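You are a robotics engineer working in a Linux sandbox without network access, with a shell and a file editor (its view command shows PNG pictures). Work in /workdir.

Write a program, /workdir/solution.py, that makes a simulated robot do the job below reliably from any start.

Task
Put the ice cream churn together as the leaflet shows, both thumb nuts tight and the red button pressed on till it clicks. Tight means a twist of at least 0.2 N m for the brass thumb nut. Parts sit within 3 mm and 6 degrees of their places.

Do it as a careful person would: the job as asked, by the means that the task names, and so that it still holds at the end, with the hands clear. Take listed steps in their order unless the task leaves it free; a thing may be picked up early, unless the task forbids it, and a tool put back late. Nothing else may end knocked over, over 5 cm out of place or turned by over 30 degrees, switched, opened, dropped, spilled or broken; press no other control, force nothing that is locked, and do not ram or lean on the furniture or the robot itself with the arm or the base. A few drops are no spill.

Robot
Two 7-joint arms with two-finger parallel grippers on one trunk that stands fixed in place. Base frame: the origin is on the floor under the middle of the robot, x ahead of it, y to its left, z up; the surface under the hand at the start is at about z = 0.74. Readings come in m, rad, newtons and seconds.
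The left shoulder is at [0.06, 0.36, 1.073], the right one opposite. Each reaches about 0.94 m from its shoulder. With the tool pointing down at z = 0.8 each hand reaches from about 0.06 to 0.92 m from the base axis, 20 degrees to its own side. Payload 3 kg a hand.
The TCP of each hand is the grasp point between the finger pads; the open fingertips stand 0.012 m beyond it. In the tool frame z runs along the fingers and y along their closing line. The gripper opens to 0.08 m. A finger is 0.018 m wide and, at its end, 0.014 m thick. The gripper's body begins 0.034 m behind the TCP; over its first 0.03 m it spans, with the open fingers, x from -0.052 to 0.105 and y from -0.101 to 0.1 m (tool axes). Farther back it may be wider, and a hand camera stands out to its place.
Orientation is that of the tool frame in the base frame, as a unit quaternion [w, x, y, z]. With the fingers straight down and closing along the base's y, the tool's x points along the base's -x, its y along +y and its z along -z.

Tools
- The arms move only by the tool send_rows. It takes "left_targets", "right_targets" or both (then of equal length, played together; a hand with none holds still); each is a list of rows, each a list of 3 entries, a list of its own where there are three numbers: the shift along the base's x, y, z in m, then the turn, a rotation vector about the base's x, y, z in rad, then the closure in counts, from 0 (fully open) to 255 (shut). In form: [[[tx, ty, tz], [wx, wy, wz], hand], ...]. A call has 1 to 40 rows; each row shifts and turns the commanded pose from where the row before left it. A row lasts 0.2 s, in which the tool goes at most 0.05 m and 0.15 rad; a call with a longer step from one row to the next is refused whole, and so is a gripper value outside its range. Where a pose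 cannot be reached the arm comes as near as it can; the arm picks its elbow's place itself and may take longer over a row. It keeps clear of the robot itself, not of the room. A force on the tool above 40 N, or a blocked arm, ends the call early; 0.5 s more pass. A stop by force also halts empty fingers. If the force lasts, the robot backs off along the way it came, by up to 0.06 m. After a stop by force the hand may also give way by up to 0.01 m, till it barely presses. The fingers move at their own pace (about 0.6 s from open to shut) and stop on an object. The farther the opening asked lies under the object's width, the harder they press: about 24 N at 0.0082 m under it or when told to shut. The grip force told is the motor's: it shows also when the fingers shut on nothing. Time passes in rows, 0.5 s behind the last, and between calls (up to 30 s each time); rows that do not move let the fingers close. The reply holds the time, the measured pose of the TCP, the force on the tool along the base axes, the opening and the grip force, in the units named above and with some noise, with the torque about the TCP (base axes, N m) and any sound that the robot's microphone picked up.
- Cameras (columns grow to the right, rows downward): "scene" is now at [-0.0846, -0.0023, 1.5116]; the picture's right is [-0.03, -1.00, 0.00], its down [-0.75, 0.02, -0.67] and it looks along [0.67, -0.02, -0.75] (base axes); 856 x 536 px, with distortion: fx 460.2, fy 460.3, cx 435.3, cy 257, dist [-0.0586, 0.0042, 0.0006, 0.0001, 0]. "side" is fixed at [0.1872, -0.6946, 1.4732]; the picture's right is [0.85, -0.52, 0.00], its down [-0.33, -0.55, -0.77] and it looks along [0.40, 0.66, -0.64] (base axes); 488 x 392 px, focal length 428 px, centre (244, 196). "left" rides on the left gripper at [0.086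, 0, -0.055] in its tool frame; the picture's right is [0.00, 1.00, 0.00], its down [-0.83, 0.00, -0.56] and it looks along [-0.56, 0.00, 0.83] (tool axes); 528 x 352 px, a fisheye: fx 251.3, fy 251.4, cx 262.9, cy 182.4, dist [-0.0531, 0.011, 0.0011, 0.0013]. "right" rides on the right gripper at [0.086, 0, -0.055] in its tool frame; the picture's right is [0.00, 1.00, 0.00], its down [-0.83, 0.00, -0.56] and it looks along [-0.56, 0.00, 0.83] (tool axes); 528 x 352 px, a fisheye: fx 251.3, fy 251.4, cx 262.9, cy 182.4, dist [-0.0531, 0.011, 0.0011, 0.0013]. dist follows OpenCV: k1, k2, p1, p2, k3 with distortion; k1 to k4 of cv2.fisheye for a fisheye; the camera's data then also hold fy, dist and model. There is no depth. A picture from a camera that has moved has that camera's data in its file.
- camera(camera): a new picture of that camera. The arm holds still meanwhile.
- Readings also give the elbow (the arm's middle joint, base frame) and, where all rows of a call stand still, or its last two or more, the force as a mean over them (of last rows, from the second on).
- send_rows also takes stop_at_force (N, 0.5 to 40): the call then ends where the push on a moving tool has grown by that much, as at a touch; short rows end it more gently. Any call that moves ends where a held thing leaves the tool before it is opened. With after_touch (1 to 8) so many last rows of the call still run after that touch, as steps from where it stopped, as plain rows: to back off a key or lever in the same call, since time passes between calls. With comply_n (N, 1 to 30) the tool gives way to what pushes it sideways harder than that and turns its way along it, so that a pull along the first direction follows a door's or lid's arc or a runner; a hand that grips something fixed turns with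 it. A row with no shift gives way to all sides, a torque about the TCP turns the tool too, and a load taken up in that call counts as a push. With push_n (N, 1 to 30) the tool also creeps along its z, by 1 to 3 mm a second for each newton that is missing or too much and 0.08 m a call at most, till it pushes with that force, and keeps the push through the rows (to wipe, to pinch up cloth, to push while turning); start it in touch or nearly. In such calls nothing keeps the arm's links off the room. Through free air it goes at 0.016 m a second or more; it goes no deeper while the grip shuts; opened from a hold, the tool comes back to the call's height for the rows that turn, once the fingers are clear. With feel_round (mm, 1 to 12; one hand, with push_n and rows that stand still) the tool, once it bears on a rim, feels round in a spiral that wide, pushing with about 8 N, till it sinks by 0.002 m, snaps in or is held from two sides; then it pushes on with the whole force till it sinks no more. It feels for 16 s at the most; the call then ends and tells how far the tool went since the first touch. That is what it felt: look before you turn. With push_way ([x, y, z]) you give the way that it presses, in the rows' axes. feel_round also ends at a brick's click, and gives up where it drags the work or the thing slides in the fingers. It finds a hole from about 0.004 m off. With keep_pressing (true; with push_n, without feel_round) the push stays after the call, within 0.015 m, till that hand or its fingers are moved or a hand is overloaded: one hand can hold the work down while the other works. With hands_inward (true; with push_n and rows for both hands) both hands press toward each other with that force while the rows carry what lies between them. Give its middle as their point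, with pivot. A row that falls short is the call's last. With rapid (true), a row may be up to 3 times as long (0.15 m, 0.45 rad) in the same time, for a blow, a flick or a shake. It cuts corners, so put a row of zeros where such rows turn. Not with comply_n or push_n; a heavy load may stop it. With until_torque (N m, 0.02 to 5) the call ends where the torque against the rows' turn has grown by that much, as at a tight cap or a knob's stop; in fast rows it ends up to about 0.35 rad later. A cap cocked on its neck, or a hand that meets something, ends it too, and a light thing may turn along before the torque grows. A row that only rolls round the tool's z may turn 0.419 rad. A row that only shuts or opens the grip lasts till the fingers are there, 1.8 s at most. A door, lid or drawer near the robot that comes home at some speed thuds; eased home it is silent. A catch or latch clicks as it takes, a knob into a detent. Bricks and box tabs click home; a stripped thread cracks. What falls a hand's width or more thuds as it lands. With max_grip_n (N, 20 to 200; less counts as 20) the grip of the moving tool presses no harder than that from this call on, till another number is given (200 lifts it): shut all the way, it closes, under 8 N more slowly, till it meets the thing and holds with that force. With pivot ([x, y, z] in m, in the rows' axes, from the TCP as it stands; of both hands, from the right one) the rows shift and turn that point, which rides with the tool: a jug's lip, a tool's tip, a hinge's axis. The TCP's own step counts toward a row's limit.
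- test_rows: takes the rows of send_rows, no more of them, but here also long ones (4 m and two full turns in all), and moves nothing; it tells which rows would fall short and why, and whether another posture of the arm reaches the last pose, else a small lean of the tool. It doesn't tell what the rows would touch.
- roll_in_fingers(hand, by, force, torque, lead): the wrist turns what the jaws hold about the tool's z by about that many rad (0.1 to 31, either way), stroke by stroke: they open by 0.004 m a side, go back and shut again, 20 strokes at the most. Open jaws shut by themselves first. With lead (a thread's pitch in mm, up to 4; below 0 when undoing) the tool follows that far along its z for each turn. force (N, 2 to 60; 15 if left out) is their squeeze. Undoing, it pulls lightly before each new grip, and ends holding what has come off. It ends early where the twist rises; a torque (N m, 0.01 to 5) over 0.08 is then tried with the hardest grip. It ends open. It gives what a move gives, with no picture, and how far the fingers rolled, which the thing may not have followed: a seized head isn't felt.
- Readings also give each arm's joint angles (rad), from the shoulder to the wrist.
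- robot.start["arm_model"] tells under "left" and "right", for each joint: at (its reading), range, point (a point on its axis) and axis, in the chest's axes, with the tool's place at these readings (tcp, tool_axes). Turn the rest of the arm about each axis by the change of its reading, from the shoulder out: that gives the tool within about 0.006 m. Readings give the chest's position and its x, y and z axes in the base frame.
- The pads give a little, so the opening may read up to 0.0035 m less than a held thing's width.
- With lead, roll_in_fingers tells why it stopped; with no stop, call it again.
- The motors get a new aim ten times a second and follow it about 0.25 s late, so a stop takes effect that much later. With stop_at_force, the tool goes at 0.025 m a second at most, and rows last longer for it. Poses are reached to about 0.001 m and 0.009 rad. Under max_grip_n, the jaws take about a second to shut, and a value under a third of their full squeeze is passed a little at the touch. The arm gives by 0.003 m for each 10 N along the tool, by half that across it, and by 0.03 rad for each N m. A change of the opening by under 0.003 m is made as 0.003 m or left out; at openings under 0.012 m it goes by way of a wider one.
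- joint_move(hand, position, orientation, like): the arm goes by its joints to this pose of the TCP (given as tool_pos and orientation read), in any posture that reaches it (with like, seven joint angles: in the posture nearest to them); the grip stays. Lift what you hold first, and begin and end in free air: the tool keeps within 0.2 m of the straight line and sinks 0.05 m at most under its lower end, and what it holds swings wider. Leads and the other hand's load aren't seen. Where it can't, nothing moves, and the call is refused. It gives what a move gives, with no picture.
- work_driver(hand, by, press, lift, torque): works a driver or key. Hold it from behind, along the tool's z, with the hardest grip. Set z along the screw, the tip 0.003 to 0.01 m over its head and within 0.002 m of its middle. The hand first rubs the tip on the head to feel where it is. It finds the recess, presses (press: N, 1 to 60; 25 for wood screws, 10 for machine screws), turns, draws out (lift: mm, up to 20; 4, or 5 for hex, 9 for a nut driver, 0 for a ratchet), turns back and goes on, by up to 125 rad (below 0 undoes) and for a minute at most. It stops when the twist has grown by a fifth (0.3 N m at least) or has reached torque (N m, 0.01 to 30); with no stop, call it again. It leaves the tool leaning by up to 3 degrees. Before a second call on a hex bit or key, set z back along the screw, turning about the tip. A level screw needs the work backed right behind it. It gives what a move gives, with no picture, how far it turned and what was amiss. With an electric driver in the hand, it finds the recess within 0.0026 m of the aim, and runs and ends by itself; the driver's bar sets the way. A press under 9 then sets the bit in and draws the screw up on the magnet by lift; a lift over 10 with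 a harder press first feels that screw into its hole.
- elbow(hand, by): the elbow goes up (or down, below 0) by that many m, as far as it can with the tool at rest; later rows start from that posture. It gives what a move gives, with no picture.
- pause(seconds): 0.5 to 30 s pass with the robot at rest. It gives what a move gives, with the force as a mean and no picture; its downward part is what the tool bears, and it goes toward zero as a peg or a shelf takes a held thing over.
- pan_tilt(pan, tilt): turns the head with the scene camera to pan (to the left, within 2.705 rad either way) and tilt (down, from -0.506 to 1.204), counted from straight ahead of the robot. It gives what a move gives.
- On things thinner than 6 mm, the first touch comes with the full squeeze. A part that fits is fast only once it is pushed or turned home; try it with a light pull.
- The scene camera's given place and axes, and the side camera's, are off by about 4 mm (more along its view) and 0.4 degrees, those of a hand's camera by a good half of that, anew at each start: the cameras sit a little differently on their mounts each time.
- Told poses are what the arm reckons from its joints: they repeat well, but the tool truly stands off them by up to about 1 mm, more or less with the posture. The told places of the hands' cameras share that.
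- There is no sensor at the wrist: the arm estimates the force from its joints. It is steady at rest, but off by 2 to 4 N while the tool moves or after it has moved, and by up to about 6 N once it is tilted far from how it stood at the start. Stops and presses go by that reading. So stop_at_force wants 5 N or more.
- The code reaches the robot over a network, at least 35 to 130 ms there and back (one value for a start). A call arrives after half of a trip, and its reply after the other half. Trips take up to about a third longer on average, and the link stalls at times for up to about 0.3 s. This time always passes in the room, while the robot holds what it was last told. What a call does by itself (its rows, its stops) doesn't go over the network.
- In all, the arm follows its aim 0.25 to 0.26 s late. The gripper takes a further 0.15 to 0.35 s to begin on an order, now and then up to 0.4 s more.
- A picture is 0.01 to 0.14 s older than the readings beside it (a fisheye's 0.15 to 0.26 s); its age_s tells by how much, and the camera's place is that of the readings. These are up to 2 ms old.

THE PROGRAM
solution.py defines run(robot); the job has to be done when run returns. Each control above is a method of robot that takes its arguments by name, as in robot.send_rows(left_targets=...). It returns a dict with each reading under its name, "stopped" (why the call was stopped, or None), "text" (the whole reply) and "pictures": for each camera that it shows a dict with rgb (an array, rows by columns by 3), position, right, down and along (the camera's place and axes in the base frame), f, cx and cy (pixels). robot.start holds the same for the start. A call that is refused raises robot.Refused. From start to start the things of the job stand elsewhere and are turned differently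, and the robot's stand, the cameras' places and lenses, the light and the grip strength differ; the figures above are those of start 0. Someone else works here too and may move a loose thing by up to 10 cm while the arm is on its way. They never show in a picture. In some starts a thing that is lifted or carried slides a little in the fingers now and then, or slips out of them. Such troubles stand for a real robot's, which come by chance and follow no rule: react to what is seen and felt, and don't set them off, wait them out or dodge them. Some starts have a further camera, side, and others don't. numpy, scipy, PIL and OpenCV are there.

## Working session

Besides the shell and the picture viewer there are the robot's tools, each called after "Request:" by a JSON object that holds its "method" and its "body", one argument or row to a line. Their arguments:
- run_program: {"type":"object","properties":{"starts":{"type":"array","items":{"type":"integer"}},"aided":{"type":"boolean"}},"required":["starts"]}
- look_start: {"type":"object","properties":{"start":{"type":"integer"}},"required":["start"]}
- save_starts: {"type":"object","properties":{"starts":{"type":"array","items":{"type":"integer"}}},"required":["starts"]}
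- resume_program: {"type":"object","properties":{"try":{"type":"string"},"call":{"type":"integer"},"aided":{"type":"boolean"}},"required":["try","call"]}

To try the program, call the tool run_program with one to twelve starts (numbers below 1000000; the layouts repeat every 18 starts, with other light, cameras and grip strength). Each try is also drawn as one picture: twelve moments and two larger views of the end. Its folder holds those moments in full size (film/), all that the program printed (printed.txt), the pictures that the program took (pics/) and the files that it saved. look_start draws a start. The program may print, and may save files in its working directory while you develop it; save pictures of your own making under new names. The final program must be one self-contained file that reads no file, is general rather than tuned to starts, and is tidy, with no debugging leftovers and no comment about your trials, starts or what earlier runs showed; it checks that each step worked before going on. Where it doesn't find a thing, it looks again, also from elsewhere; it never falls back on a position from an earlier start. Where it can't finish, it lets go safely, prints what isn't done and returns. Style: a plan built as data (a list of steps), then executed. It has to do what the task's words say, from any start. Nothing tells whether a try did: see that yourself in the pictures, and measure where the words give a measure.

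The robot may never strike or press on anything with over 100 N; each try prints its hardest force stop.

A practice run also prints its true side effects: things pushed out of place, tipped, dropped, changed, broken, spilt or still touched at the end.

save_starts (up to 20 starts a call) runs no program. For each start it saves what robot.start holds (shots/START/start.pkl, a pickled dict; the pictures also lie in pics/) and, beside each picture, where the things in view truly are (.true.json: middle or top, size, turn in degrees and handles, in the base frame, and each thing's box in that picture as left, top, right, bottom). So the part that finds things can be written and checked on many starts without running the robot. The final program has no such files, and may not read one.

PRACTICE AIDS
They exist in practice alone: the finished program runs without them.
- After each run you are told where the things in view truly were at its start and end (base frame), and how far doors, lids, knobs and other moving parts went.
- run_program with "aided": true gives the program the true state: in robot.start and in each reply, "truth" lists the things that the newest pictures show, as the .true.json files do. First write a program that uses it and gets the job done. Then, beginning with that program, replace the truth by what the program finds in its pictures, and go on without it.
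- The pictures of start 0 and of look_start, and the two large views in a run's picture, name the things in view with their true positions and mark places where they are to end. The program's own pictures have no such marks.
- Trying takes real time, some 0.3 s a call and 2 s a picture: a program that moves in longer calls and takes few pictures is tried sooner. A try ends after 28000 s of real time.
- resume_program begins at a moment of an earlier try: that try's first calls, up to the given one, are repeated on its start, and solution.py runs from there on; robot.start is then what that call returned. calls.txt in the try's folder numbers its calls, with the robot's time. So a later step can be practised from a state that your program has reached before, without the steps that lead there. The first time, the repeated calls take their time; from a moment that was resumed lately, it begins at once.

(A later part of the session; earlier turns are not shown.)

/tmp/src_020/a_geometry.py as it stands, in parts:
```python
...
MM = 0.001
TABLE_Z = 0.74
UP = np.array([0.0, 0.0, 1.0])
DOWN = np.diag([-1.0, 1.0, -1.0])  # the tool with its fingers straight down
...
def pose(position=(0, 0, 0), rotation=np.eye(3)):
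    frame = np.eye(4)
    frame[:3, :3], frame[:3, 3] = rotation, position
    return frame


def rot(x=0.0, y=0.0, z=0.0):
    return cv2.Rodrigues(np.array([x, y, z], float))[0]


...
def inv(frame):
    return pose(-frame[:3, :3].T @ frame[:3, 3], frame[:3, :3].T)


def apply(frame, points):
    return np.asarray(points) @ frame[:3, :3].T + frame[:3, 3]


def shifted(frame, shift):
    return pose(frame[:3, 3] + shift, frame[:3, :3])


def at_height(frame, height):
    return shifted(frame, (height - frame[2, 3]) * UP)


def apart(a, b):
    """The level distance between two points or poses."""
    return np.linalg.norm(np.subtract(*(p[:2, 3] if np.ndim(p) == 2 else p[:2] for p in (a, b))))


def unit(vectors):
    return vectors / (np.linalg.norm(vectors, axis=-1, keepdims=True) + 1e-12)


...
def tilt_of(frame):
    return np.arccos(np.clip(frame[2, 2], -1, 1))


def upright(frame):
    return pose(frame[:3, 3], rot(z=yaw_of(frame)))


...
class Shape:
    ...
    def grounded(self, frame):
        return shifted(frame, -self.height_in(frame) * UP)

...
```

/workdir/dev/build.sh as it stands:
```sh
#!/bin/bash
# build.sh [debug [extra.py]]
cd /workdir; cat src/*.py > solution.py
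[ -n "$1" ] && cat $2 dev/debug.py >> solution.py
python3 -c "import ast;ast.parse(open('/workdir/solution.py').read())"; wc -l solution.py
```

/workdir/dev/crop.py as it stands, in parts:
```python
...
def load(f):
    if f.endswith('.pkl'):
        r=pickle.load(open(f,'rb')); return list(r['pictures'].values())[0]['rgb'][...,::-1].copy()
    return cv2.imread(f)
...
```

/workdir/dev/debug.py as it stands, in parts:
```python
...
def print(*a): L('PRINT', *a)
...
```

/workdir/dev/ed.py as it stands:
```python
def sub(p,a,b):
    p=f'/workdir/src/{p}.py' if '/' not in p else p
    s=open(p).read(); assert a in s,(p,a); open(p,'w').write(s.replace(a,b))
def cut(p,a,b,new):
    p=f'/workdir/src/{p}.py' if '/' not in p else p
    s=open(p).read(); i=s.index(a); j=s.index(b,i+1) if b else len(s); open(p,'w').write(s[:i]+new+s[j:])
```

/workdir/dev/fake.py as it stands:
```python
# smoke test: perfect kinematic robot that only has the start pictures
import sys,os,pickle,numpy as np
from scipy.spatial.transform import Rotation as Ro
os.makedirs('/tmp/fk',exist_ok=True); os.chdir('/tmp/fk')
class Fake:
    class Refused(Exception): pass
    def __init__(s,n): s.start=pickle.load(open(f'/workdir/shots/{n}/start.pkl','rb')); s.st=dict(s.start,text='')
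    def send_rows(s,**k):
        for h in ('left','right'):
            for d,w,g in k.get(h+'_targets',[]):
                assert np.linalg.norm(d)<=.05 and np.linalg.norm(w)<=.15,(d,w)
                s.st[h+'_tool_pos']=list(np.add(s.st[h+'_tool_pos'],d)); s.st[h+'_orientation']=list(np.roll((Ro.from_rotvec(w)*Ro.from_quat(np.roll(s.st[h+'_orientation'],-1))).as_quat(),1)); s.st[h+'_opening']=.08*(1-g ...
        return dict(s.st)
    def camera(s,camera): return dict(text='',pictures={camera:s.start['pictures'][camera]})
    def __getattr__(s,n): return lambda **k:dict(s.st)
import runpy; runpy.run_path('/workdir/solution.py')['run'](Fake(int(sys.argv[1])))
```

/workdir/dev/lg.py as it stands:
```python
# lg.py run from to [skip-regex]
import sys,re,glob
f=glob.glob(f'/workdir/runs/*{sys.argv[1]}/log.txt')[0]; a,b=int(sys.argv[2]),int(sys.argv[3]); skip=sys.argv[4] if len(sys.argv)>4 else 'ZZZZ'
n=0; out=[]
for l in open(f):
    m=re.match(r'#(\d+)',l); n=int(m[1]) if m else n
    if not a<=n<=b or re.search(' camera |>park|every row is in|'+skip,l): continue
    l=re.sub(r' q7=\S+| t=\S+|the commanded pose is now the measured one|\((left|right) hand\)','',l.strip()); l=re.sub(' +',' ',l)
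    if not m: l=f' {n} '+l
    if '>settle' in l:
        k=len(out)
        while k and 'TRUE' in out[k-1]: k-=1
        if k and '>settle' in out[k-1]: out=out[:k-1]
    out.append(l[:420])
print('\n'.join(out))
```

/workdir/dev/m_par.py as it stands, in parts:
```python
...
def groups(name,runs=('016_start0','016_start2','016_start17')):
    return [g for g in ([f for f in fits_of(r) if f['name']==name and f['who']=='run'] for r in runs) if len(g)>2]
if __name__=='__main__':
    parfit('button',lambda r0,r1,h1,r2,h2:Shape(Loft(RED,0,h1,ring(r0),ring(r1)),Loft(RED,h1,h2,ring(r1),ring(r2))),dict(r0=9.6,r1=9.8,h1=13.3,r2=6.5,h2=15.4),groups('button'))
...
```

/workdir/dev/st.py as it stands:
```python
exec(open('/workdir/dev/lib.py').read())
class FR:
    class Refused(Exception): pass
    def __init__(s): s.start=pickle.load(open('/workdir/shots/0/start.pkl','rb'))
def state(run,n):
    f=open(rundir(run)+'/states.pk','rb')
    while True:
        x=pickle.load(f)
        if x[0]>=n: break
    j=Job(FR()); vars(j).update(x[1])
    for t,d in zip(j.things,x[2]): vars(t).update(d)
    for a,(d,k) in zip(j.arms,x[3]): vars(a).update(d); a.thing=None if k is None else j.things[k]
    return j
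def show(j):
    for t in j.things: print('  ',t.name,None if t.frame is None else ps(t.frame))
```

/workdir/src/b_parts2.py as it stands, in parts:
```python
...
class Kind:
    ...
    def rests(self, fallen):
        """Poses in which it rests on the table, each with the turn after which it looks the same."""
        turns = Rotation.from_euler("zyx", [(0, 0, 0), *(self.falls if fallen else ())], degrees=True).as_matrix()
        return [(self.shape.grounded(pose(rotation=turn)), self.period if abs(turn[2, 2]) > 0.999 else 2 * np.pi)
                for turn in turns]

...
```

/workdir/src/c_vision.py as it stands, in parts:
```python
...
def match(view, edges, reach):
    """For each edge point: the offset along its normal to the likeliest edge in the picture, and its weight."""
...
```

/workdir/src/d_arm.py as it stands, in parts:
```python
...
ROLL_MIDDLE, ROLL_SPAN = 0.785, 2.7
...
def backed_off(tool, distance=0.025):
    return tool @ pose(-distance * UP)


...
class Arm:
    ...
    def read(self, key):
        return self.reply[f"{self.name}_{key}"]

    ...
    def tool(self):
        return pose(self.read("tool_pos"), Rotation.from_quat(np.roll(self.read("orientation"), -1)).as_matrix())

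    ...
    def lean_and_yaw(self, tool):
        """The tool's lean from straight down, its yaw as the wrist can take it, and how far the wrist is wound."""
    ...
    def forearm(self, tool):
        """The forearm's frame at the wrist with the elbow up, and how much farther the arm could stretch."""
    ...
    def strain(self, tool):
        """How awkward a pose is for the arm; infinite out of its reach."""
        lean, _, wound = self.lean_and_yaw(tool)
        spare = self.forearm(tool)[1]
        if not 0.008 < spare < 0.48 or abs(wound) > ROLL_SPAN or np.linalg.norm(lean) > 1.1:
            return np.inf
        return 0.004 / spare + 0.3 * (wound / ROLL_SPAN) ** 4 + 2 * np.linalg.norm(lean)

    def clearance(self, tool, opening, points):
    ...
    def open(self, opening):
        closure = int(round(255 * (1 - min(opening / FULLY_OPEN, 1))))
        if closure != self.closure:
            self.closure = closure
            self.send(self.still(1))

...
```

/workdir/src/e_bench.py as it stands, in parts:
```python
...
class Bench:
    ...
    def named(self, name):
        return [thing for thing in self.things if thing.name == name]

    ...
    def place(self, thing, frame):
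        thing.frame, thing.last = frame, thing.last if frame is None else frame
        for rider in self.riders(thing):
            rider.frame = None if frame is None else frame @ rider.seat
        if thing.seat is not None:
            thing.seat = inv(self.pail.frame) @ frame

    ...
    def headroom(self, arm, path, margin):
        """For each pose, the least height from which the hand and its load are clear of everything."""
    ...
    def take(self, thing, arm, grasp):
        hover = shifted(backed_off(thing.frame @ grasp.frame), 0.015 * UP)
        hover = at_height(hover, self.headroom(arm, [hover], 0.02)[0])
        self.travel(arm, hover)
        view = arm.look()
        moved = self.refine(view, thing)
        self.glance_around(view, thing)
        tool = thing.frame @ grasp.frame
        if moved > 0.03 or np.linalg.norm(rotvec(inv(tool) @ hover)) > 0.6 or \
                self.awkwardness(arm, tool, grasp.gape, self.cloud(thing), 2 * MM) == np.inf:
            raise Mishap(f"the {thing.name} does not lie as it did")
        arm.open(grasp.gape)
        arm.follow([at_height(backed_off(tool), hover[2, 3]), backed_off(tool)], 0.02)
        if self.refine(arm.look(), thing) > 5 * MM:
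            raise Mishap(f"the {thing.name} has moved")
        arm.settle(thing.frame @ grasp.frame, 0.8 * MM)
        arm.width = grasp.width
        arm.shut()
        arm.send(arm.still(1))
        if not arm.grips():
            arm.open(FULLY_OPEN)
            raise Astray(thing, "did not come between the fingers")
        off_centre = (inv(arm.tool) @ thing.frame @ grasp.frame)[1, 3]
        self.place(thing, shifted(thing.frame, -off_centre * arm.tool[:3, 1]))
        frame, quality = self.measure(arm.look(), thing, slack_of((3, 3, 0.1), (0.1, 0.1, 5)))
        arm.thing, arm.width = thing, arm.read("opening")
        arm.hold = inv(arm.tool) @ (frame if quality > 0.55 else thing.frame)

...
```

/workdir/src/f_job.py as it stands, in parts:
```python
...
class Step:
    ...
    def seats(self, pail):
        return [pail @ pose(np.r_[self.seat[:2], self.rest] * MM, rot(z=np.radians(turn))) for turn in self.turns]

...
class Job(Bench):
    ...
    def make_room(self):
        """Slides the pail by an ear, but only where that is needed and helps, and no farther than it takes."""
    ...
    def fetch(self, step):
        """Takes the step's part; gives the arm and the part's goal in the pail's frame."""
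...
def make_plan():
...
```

```bash
cd /workdir && python3 dev/lg.py 024_start8 42 55 | cut -c1-200 | grep -v "TRUE [^c]"; echo; grep -E "^#([0-9]|1[0-9]) " runs/024_start10/log.txt | grep q7 | sed 's/ F\[.*q7/ q7/' | cut -c1-160; echo; grep -E "^#(9[0-9]|1[012][0-9]|13[0-1]) " runs/024_start3/log.txt | grep "left.*q7" | sed 's/ F\[.*q7/ q7/'| cut -c1-200 | tail -22
```

```text
 42 fit take crank q=0.86 (609.8,-179.7,13.1) yaw 108.1 tilt 84.9 d=[ 0.2 -0.2 -0. ] r=[ 0. -0. 1.2]
#43 move>set_down>travel {right: 14} (491.9,-117.6,57.2) F[4.4,-1.4,0.3] Tz-0.24 o=19.2 g=44.0
 43 TRUE crank (499,-148) z 20..71 yaw 112.0 tilt 13
 44 fit check_hold crank q=0.95 (515.4,-173.8,25.0) yaw 112.4 tilt 11.7 d=[-0.9 0.4 0. ] r=[-0.1 -0.1 0.1]
 44 fit check_hold crank q=0.95 (515.7,-173.9,24.7) yaw 112.0 tilt 12.6 d=[-1.3 0.3 -2.7] r=[-0.3 -1.1 0.4]
 44 fit check_hold crank q=0.30 (511.1,-175.5,20.8) yaw 105.9 tilt 21.1 d=[-0.4 -0.3 -8. ] r=[-4.7 -9.4 4.5]
#45 upend>move>set_down {right: 3} (491.8,-118.5,40.8) F[2.5,-0.7,-0.2] Tz-0.23 o=19.2 g=44.1
 45 TRUE crank (499,-149) z 4..55 yaw 112.0 tilt 13
#46 move>set_down>lower {right: 5,stop_at_force: 7.0} (491.9,-118.8,36.4) F[2.0,-1.4,4.3] Tz-0.17 o=19.2 g=44.0
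 46 TRUE crank (499,-149) z -1..50 yaw 112.0 tilt 13
#47 let_go>_o>open {right: 1} (491.8,-118.8,34.9) F[2.4,-1.1,1.1] Tz-0.19 o=43.2 g=0.1
 47 TRUE crank (504,-147) z 0..44 yaw 112.0 tilt 0
#48 upend>move>set_down {right: 3} (509.5,-113.4,51.3) F[1.8,-2.2,1.5] Tz-0.25 o=43.2 g=0.2
#49 inspect>look_at>travel {right: 10} (499.7,-149.1,115.3) F[2.7,0.1,-0.8] Tz0.09 o=43.2 g=0.1
#50 travel>_o>open {right: 1} (499.7,-149.2,115.3) F[2.7,0.2,-0.8] Tz0.09 o=80.0 g=0.1
 51 fit refine crank q=0.94 (515.1,-174.6,-0.5) yaw 111.9 tilt 0.0 d=[ 0.1 0.9 -0.5] r=[ 0. -0. -0.6]
 51 detect crank 7.6s 0.96 (515.1,-174.6,0.0) yaw 111.9 tilt 0.0; 0.94 (515.1,-174.6,0.0) yaw 111.9 tilt 0.0
 51 detect bridge 0.4s 0.96 (716.1,-212.7,0.0) yaw 49.5 tilt 0.0; 0.95 (716.1,-212.7,0.0) yaw 49.5 tilt 0.0
 51 detect nut 0.2s 0.97 (452.8,84.3,0.0) yaw -3.7 tilt 0.0; 0.97 (452.9,84.4,0.0) yaw -3.8 tilt 0.0
 51 detect nut 0.2s 0.98 (507.3,-311.2,0.0) yaw 14.6 tilt 0.0; 0.95 (507.3,-311.1,0.0) yaw 14.3 tilt 0.0
 51 detect button 0.1s 1.00 (540.3,-15.7,0.0) yaw -5.0 tilt 0.0; 1.00 (540.3,-15.7,0.0) yaw -4.8 tilt 0.0
#55 fetch>take>travel {left: 40} (515.8,-174.6,93.6) F[-0.3,0.4,-0.1] Tz-0.07 o=80.0 g=0.1
 55 TRUE crank (551,-174) z 0..44 yaw 85.0 tilt 0

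#1  find>survey>park {left: 15} t=3.6 (359.2,690.7,433.2) q7=-0.3,-0.4,-0.5,2.2,-0.2,1.3,-0.4 
#2  find>survey>park {right: 17} t=7.9 (360.0,-690.3,433.6) q7=-0.3,-0.4,-0.5,2.2,-0.2,1.3,-0.4 
#5  get_ready>find>travel {left: 17} t=22.8 (715.4,324.5,309.0) q7=0.2,0.4,-0.1,1.7,0.1,1.1,-1.3 
#7  inspect>look_at>travel {left: 8} t=31.4 (665.6,154.8,234.4) q7=0.3,0.4,-0.0,1.8,0.0,0.9,-1.0 
#10  move>take>travel {left: 13} t=41.0 (508.3,337.6,74.2) q7=0.2,0.3,-0.1,2.5,0.9,0.3,-1.9 
#12  take>_o>open {left: 1} t=42.6 (508.3,337.5,75.0) q7=0.2,0.3,-0.1,2.5,0.9,0.3,-1.9 
#13  topple>move>take {left: 3} t=43.8 (509.1,336.9,59.7) q7=0.2,0.3,-0.1,2.5,0.9,0.3,-2.0 
#15  move>take>settle {left: 4} t=45.4 (511.7,330.4,35.7) q7=0.1,0.4,-0.0,2.5,1.0,0.3,-2.1 
#16  move>take>shut {left: 1,max_grip_n: 200} t=47.1 (511.7,330.4,35.6) q7=0.1,0.4,-0.0,2.5,1.0,0.3,-2.1 
#17  topple>move>take {left: 1} t=47.9 (511.7,330.4,35.6) q7=0.1,0.4,-0.0,2.5,1.0,0.3,-2.1 
#19  move>set_down>travel {left: 24} t=53.0 (524.4,346.5,60.9) q7=1.9,1.7,-1.0,2.5,2.7,0.5,-3.6 left hand out of reach, approached as far as the arm can: row 21

#92  fetch>find>travel {left: 17} t=585.2 (678.3,249.0,309.9) q7=-0.7,0.4,1.0,1.8,-0.4,1.1,-0.9 
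#94  travel>make_way_for>park {left: 17} t=619.2 (359.2,690.6,433.0) q7=-1.4,-0.4,0.5,2.2,0.2,1.3,-0.7 
#98  fetch>find>travel {left: 13} t=658.0 (628.5,439.2,310.5) q7=-1.1,0.2,1.0,2.0,-0.2,1.0,-0.6 
#100  travel>make_way_for>park {left: 13} t=691.3 (358.9,690.4,433.3) q7=-1.4,-0.4,0.5,2.2,0.2,1.3,-0.7 
#106  fetch>find>travel {left: 17} t=745.0 (678.6,248.9,310.1) q7=-0.7,0.4,1.0,1.8,-0.4,1.2,-0.9 
#108  travel>make_way_for>park {left: 17} t=778.5 (359.1,690.0,433.2) q7=-1.5,-0.4,0.5,2.2,0.2,1.3,-0.7 
#112  fetch>find>travel {left: 13} t=817.4 (627.9,439.1,310.4) q7=-1.1,0.2,1.0,2.0,-0.2,1.0,-0.6 
#114  inspect>look_at>travel {left: 11} t=849.8 (601.3,300.7,114.8) q7=-0.7,0.5,0.8,2.2,-0.6,0.6,-0.1 
#117  move>take>travel {left: 26} t=862.9 (562.8,321.2,50.4) q7=-0.4,0.5,0.5,2.4,-2.3,0.6,-0.6 
#119  take>_o>open {left: 1} t=874.1 (562.9,321.2,50.4) q7=-0.4,0.5,0.5,2.4,-2.3,0.6,-0.6 
#120  upend>move>take {left: 3} t=875.3 (562.0,320.8,36.1) q7=-0.4,0.5,0.5,2.4,-2.3,0.6,-0.6 
#122  move>take>settle {left: 4} t=890.7 (577.9,327.2,17.0) q7=-0.4,0.6,0.5,2.3,-2.4,0.6,-0.6 
#123  move>take>settle {left: 4} t=892.0 (578.0,326.4,18.8) q7=-0.4,0.6,0.5,2.3,-2.4,0.6,-0.6 
#124  move>take>shut {left: 1,max_grip_n: 200} t=893.9 (578.0,326.3,18.8) q7=-0.4,0.6,0.5,2.3,-2.4,0.6,-0.6 
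#125  upend>move>take {left: 1} t=894.7 (578.0,326.3,18.8) q7=-0.4,0.6,0.5,2.3,-2.4,0.6,-0.6 
#127  move>set_down>travel {left: 23} t=900.2 (519.6,317.9,58.7) q7=-0.5,0.7,0.2,2.1,-2.1,-0.6,0.7 stopped in row 23 (left hand): the held thing left the tool; the commanded pose is now the measured o
```

```bash
cd /workdir && cat > /tmp/t_mv.py <<'E'
import glob,re,numpy as np
for d in sorted(glob.glob('/workdir/runs/0[12][0-9]_*')):
    if not d.split('/')[-1][:3] in('015','018','020','024'): continue
    pos={};call='';tgt=None;prev=None;hand=None
    L=open(d+'/log.txt').read().split('\n')
    for i,l in enumerate(L):
        if l.startswith('#'):
            call=l; m=re.search(r't=\S+ \((\S+),(\S+),(\S+)\)',l)
            if m: prev,hand=hand,np.array([float(x) for x in m.groups()])
        m=re.search(r'TRUE (\w+) \((\S+),(\S+)\) z (\S+)\.\.(\S+) yaw (\S+)',l)
        if m:
            p=np.array([float(m[2]),float(m[3]),float(m[4])]); old=pos.setdefault(m[1],[])
            o=re.search(r' o=(\S+)',call)
            if len(old)>=(2 if m[1]=='nut' else 1) and o and float(o[1])>70 and abs(p[2])<2:
                dist=min(np.linalg.norm(p[:2]-q[:2]) for q in (old if m[1]=='nut' else old[-1:]))
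                nxt=next((x.split()[2] for x in L[i:] if 'fit refine' in x),None)
                if dist>12: print(d.split('/')[-1],call.split('{')[0],m[1],'moved %.0f'%dist,'next target',nxt,'hand',hand.round())
            old.append(p)
E
python3 /tmp/t_mv.py; cat > /tmp/t_b.py <<'E'
exec(open('/workdir/dev/st.py').read())
j=Job(FR()); a=j.arms[0]
for z in (.015,.15,.3):
    print(z,[round(float(np.arcsin(-a.forearm(T)[0][:3,2]@T[:3,2])),2) for r in (.3,.35,.4,.45,.5,.55,.6,.7,.78) for T in [pose((.06+r,.36,.74+z),DOWN)]])
import re
rows=[]
for d in glob.glob('/workdir/runs/02[014]_*'):
    Q={}
    for l in open(d+'/log.txt'):
        m=re.match(r'#(\d+) .*\{(left|right): .*q7=(\S+)',l)
        if m and 'out of reach' not in l: Q[int(m[1])]=(m[2],[float(x) for x in m[3].split(',')])
    f=open(d+'/states.pk','rb')
    while True:
        try: x=pickle.load(f)
        except Exception: break
        if x[0] in Q:
            k=int(Q[x[0]][0]=='right'); T=x[3][k][0]['aim']; F=j.arms[k].forearm(T)[0]
            rows.append((np.arcsin(-F[:3,2]@T[:3,2]),abs(F[:3,1]@T[:3,2]),*Q[x[0]][1]))
rows=np.array(rows)
for lo in np.arange(-.6,1.2,.1):
    r=rows[(rows[:,0]>=lo)&(rows[:,0]<lo+.1)]
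    if len(r): print('%.1f'%lo,len(r),'side',np.percentile(r[:,1],[50,100]),'q5',np.percentile(abs(r[:,6]),[50,90,100]),'q3',np.percentile(abs(r[:,4]),[50,90,100]),'q6',np.percentile(r[:,7],[0,50]))
E
python3 /tmp/t_b.py
```

```text
018_start12 #121  fetch>take>travel  bridge moved 54 next target bridge hand [ 787. -346.   62.]
018_start13 #455  move>take>travel  crank moved 55 next target crank hand [ 559. -170.  108.]
018_start17 #61  fetch>take>travel  lid moved 52 next target lid hand [472. 461.  66.]
018_start2 #481  fetch>take>travel  crank moved 96 next target crank hand [ 449. -225.   54.]
020_start12 #407  move>take>travel  crank moved 69 next target crank hand [ 739. -250.   76.]
020_start17 #101  fetch>take>travel  bridge moved 57 next target bridge hand [ 564. -253.   63.]
024_start8 #55  fetch>take>travel  crank moved 54 next target crank hand [ 516. -175.   94.]
0.015 [0.11, 0.21, 0.31, 0.4, 0.49, 0.59, 0.69, 0.92, 1.2]
0.15 [0.7, 0.69, 0.71, 0.75, 0.8, 0.86, 0.93, 1.11, 1.36]
0.3 [1.29, 1.22, 1.18, 1.17, 1.18, 1.21, 1.26, 1.41, 1.44]
-0.6 14 side [0.1  0.28] q5 [2.5 2.6 2.6] q3 [1.   1.37 1.7 ] q6 [0.4 0.6]
-0.5 29 side [0.26 0.6 ] q5 [2.4 2.5 2.6] q3 [0.5 1.2 1.4] q6 [0.2 0.5]
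-0.4 27 side [0.25 0.57] q5 [2.1 2.4 2.5] q3 [0.8 2.4 2.4] q6 [-0.6  0.3]
-0.3 41 side [0.19 0.6 ] q5 [0.5 2.  2.4] q3 [0.5 1.1 2.1] q6 [-0.6 -0.4]
-0.2 41 side [0.18 0.57] q5 [1.9 2.  2.1] q3 [0.7 1.1 1.3] q6 [-0.4  0.2]
-0.1 49 side [0.28 0.84] q5 [0.3 2.  2. ] q3 [0.7 2.4 2.5] q6 [-0.3 -0.2]
-0.0 12 side [0.25 0.37] q5 [0.9 1.8 1.9] q3 [0.55 1.   1.  ] q6 [-0.1 -0.1]
0.1 27 side [0.47 0.72] q5 [0.9 1.7 2.1] q3 [0.8 1.1 1.1] q6 [-0.6  0.2]
0.2 28 side [0.24 0.78] q5 [0.45 1.2  1.4 ] q3 [0.2 1.8 1.8] q6 [0.1 0.1]
0.3 64 side [0.27 0.78] q5 [0.6  1.37 1.6 ] q3 [0.3  2.06 2.4 ] q6 [0.1  0.25]
0.4 150 side [0.   0.86] q5 [0.2  1.11 1.5 ] q3 [0.2 1.  1.5] q6 [0.2 0.3]
0.5 307 side [0.   0.81] q5 [0.2 1.1 1.3] q3 [0.2 1.  2.5] q6 [0.3 0.4]
0.6 293 side [0.   0.78] q5 [0.3 0.9 1.2] q3 [0.3 0.9 1.9] q6 [0.4 0.5]
0.7 344 side [0.   0.75] q5 [0.2 1.  1.3] q3 [0.2 0.9 2.4] q6 [0.5 0.6]
0.8 819 side [0.   0.68] q5 [0.1 0.6 1. ] q3 [0.3 0.6 2.5] q6 [0.6 0.7]
0.9 965 side [0.  0.6] q5 [0.2 0.5 1.1] q3 [0.3 0.7 2.5] q6 [0.7 0.8]
1.0 871 side [0.   0.53] q5 [0.2 0.8 1.1] q3 [0.3 0.9 2.5] q6 [0.6 0.9]
1.1 1327 side [0.   0.44] q5 [0.2 0.6 1.2] q3 [0.3 0.7 2.5] q6 [0.8 1. ]
```

```bash
cd /workdir && cat dev/t_lie.py && python3 - <<'E'
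exec(open('dev/ed.py').read())
sub('d_arm','''        spare = self.forearm(tool)[1]
        if not 0.008 < spare < 0.48 or abs(wound) > ROLL_SPAN or np.linalg.norm(lean) > 1.1:
            return np.inf
        return 0.004 / spare + 0.3 * (wound / ROLL_SPAN) ** 4 + 2 * np.linalg.norm(lean)
''','''        forearm, spare = self.forearm(tool)
        _, aside, raised = tool[:3, 2] @ forearm[:3, :3]
        twist = np.arctan2(abs(aside), -raised - 0.08)  # of the forearm about its length
        if not 0.008 < spare < 0.48 or abs(wound) > ROLL_SPAN or np.linalg.norm(lean) > 1.1 or twist > 1.35:
            return np.inf
        return 0.004 / spare + 0.3 * (wound / ROLL_SPAN) ** 4 + 2 * np.linalg.norm(lean) + twist ** 2
''')
sub('e_bench','''        hover = shifted(backed_off(thing.frame @ grasp.frame), 0.015 * UP)
        hover = at_height(hover, self.headroom(arm, [hover], 0.02)[0])
''','''        hover = shifted(backed_off(thing.frame @ grasp.frame), 0.015 * UP)
        top = apply(thing.frame, thing.kind.shape.corners)[:, 2].max()
        hover = at_height(hover, max(self.headroom(arm, [hover], 0.02)[0], top + 0.025))
''')
E
```

```text
# t_lie.py run ... : rest class from close views, with all rests allowed, against truth
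exec(open('/workdir/dev/lib.py').read())
import re
for d in sorted(sum((glob.glob(f'/workdir/runs/{a}') for a in sys.argv[1:]),[])):
    run=os.path.basename(d); n=0; T=[]; tools={}
    for l in open(d+'/log.txt'):
        m=re.match(r'#(\d+)',l); n=int(m[1]) if m else n
        m=re.search(r'TRUE (\w+) \((\S+),(\S+)\) z (\S+) yaw \S+ tilt (\S+)',l)
        if m: T.append((n,m[1],np.array([float(m[2]),float(m[3])])/1e3,float(m[5])))
    out=[]; seen=set()
    for f in fits_of(run):
        if f['who']=='refine' and f['name'] in ('nut','button') and f['cam'][2,3]<.92:
            k=KINDS[f['name']]; mid=apply(f['before'],k.shape.centre)
            t=[t for t in T if t[0]<=f['n'] and t[1]==f['name'] and apart(t[2],mid)<.012]
            if not t: continue
            key=(t[-1][0],f['name'],round(f['cam'][2,3],2))
            if key in seen: continue
            seen.add(key); v=view_of(f)
            r=detect(v,k,k.rests(True),others_of(f),[],lambda p,m:apart(p,mid)<.02+m,np.linalg.norm(v.eye-mid))
            q=[max([q for F,q in r if round(tilt_of(F)/1.57)==c]+[0]) for c in range(3)]; c=round(t[-1][3]/90)
            out.append(f"{f['name'][0]}{f['n']}[{c}]{q[c]:.2f}/{max(q[:c]+q[c+1:]):.2f}".replace('0.','.')+('!!' if np.argmax(q)!=c else ''))
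    print(run,' '.join(out),flush=True)
```

```bash
cd /workdir && cat > dev/t_plan.py <<'E'
# t_plan.py up|fall k0 k1: planning only, on the 18 layouts
exec(open('/workdir/dev/st.py').read())
import time,re
print0=print
def layout(k):
    d=sorted(glob.glob(f'/workdir/runs/018_start{k}')+glob.glob(f'/workdir/runs/020_start{k}'))[-1]
    n=next(int(l.split()[0][1:]) for l in open(d+'/log.txt') if 'inspect>look_at>look' in l)
    j=state(os.path.basename(d),n)
    for t in j.things: t.last=t.frame
    j.log=[]
    def take(th,arm,g): j.log.append(th.name[:2]+arm.name[0].upper()+('%.0f'%np.degrees(np.linalg.norm(arm.lean_and_yaw(th.frame@g.frame)[0]))).lstrip('0')); j.cur=th; j.g=g; arm.aim=th.frame@g.frame
    def set_down(arm,goal):
        th=j.cur; t=tilt_of(goal)
        if t<.5: goal=upright(goal)
        else: goal=pose(goal[:3,3],rot(*(np.pi/2-t)*unit(np.cross(UP,goal[:3,2]))*(abs(t-np.pi/2)<.4))@goal[:3,:3])
        j.place(th,th.kind.shape.grounded(goal))
    j.take,j.set_down,j.inspect=take,set_down,lambda t:None
    j.first_reachable=lambda th,T:T[0] if T else None
    for a in j.arms: a.follow=lambda P,s:(j.log.append('slide%.0f'%(1e3*apart(P[-1]@inv(j.g.frame),j.pail.frame))),j.place(j.pail,P[-1]@inv(j.g.frame)))
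    return j
def get(j,step):
    for k in range(3):
        try: j.fetch(step); return True
        except Mishap as m: j.log.append('X')
if __name__=='__main__':
  for k in range(int(sys.argv[2]),int(sys.argv[3])):
    j=layout(k); t0=time.process_time(); j.make_room(); rng=np.random.default_rng(k)
    for step in make_plan():
        if sys.argv[1]=='fall' and step.part not in('lid','bridge'):
            th=next(t for t in j.named(step.part) if t.seat is None); R=th.kind.rests(True)[1:3]; r=R[rng.integers(len(R))][0]
            mid=th.middle; th.frame=pose(mid*(1,1,0),rot(z=rng.uniform(0,7)))@shifted(r,-apply(r,th.kind.shape.centre)*(1,1,0)); th.fallen=True
        ok=get(j,step); th=j.cur if ok else next(t for t in j.named(step.part) if t.seat is None)
        th.seat=inv(j.pail.frame)@at_height(step.seats(j.pail.frame)[0],TABLE_Z+step.seat[2]*MM); j.place(th,j.pail.frame@th.seat); j.log.append('|' if ok else 'FAIL|')
    print(k,' '.join(j.log).replace(' |','|'),'%.0fs'%(time.process_time()-t0),flush=True)
E
(timeout 550 python3 dev/t_plan.py up 0 9 > /tmp/s1.txt 2>&1 & timeout 550 python3 dev/t_plan.py up 9 18 > /tmp/s2.txt 2>&1; wait); cat /tmp/s1.txt /tmp/s2.txt
```

```text
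0 caL| paL| liL| brR| nuR15 nuL| nuR| crR| buR15 buL| 10s
1 caL| paL| liL| brR| nuR| nuR| crL crL| buR30 buL| 7s
2 caL| paL| liL| brR| nuL| nuR| crR| buR| 5s
3 paL slide63 caL| paL| liL| brR| nuL15 nuL| nuR| crL crL| buR| 14s
4 caL| paL| liL| brR brL| nuL| nuL| crR crL| buR buL| 8s
5 paR slide20 caL| paL paR| liR| brR| nuL| nuR| crR crR| buR| 8s
6 caL| paL| liL| brR| nuL| nuR| crL| buR| 4s
7 paR slide63 caL| paL| liL| brR15 brR| nuL| nuL| crR crR| buR| 11s
8 caL| paL| liL| brR brL| nuL| nuR| crR crL| buL| 13s
9 caL| paL| liL| brR| nuR| nuR| crR| buR| 5s
10 caL| paL| liL| brR brL| nuR nuL| nuR| crL| buL| 9s
11 caL| paL| liL| brR| nuL15 nuL| nuR| crR| buR| 8s
12 paL slide40 caL| paL30 paL| liL| brR| nuL| nuR| crR crR| buR15 buR| 11s
13 paR slide72 caR| paL| liL| brR| nuR nuL| nuR| crR crR| buR| 13s
14 caL| paL| liL| brR15 brR| nuR nuL| nuR| crL| buR15 buR| 9s
15 caL| paL| liL| brR| nuR nuL| nuR| crL| buR| 10s
16 paL slide209 caL| paL| liL15 liL| brL brL| nuL| nuL30 nuR| crL| buR| 29s
17 caL| paL| liL| brR| nuL15 nuR| nuR| crL| buR| 7s
```

```bash
cd /workdir && dev/build.sh debug && timeout 100 python3 dev/fake.py 2 >/dev/null 2>&1; grep -E "PRINT|Error|END" /tmp/fk/log.txt | head -5; (timeout 470 python3 dev/t_plan.py fall 0 9 > /tmp/s1.txt 2>&1 & timeout 470 python3 dev/t_plan.py fall 9 18 > /tmp/s2.txt 2>&1; wait); cat /tmp/s1.txt /tmp/s2.txt
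```

```text
1702 solution.py
PRINT can: the can did not come between the fingers
PRINT can: the can did not come between the fingers
PRINT can: the can did not come between the fingers
PRINT can: the can did not come between the fingers
PRINT can: the can did not come between the fingers
0 caR45 caL| paL30 paL| liL| brR| nuR15 nuL| nuR30 nuL30 nuR| crR15 crR| buL30 buL| 11s
1 X X X FAIL| paL15 paL| liL| brR| nuR| nuR45 nuR nuR30 nuR| crL30 crL| buR45 buL45 buR| 25s
2 caL45 caL| paL15 paL| liL| brR| nuL| nuR30 nuR| crL45 crR crL| buL30 buL| 11s
3 paL slide63 caL45 caL| paL15 paL| liL| brR| nuL15 nuL| nuR30 nuR| crL15 crL| buR45 buR buR30 buR| 14s
4 X X X FAIL| paR30 paL| liL| brR brL| nuR30 nuL| nuR30 nuL| crR30 crL| buR30 buR buR30 buL| 105s
5 paR slide20 X X X FAIL| paL15 paL paR| liR| brR| nuL| nuR30 nuR| crL30 crL15 crR| buR45 buL30 buR| 30s
6 X X X FAIL| paL paL30 paL| liL| brR| nuR nuR30 nuR nuL| nuR30 nuR30 nuR| crR15 crL| buR45 buR| 32s
7 paR slide63 X X X FAIL| paL paL15 paL| liL| brR15 brR| nuL| nuL30 nuL| paR slide45 X crR30 crR crR| buL30 buR| 42s
8 caL45 caL| paL slide28 X paL15 paL15 paL| liL| brR| nuR45 nuL nuL45 nuL| nuR45 nuL30 nuR| crL15 crR| buL30 buR45 buL| 19s
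9 X X X FAIL| paR15 paR45 paL| liL| brR| nuL30 nuR nuL30 nuL| nuL45 nuR| crR crR15 crL| buR30 buL| 30s
10 caL60 caL| paL15 paL| liL| brR brL| nuR nuR45 nuL| nuR nuL30 nuL| crR30 crL crL| buR45 buL30 buL| 16s
11 X X X FAIL| paL15 paL| liL| brR| nuL15 nuL| nuR30 nuR| crL30 crR| buR30 buL| 224s
12 paL slide40 paR slide82 X caL45 caR| X X X FAIL| liL liR| brR| nuL| nuL30 nuR nuL30 nuR| paR slide82 X crR15 crR crR| buL30 buR buL30 buL| 56s
13 paR slide72 caL60 caL| paR slide57 X paL15 paL15 paL| liL| brR| nuR30 nuR30 nuR| nuR30 nuR| paR slide20 X crL30 crL15 crL| buR30 buR| 20s
14 caL45 caL| paL45 paL| liL| brR15 brR| nuR nuL| nuR15 nuR45 nuR| crL30 crR| paL slide45 X buL30 buL| 13s
15 X X X FAIL| paL15 paL| liL| brR| nuR30 nuR nuL30 nuL| nuL30 nuR45 nuR| crR45 crR| buR30 buR buR30 buR| 30s
16 paL slide209 X X X FAIL| paL15 paL| liL15 liL| brL brL| nuL30 nuL| nuL30 nuL nuL30 nuL nuR| crL15 crL15 crL| buL45 buL30 buL30 buL| 55s
17 caL45 caL| paL15 paL| liL| brR| nuL15 nuR| nuR30 nuR| crR45 crL| buL30 buR45 buL| 9s
```

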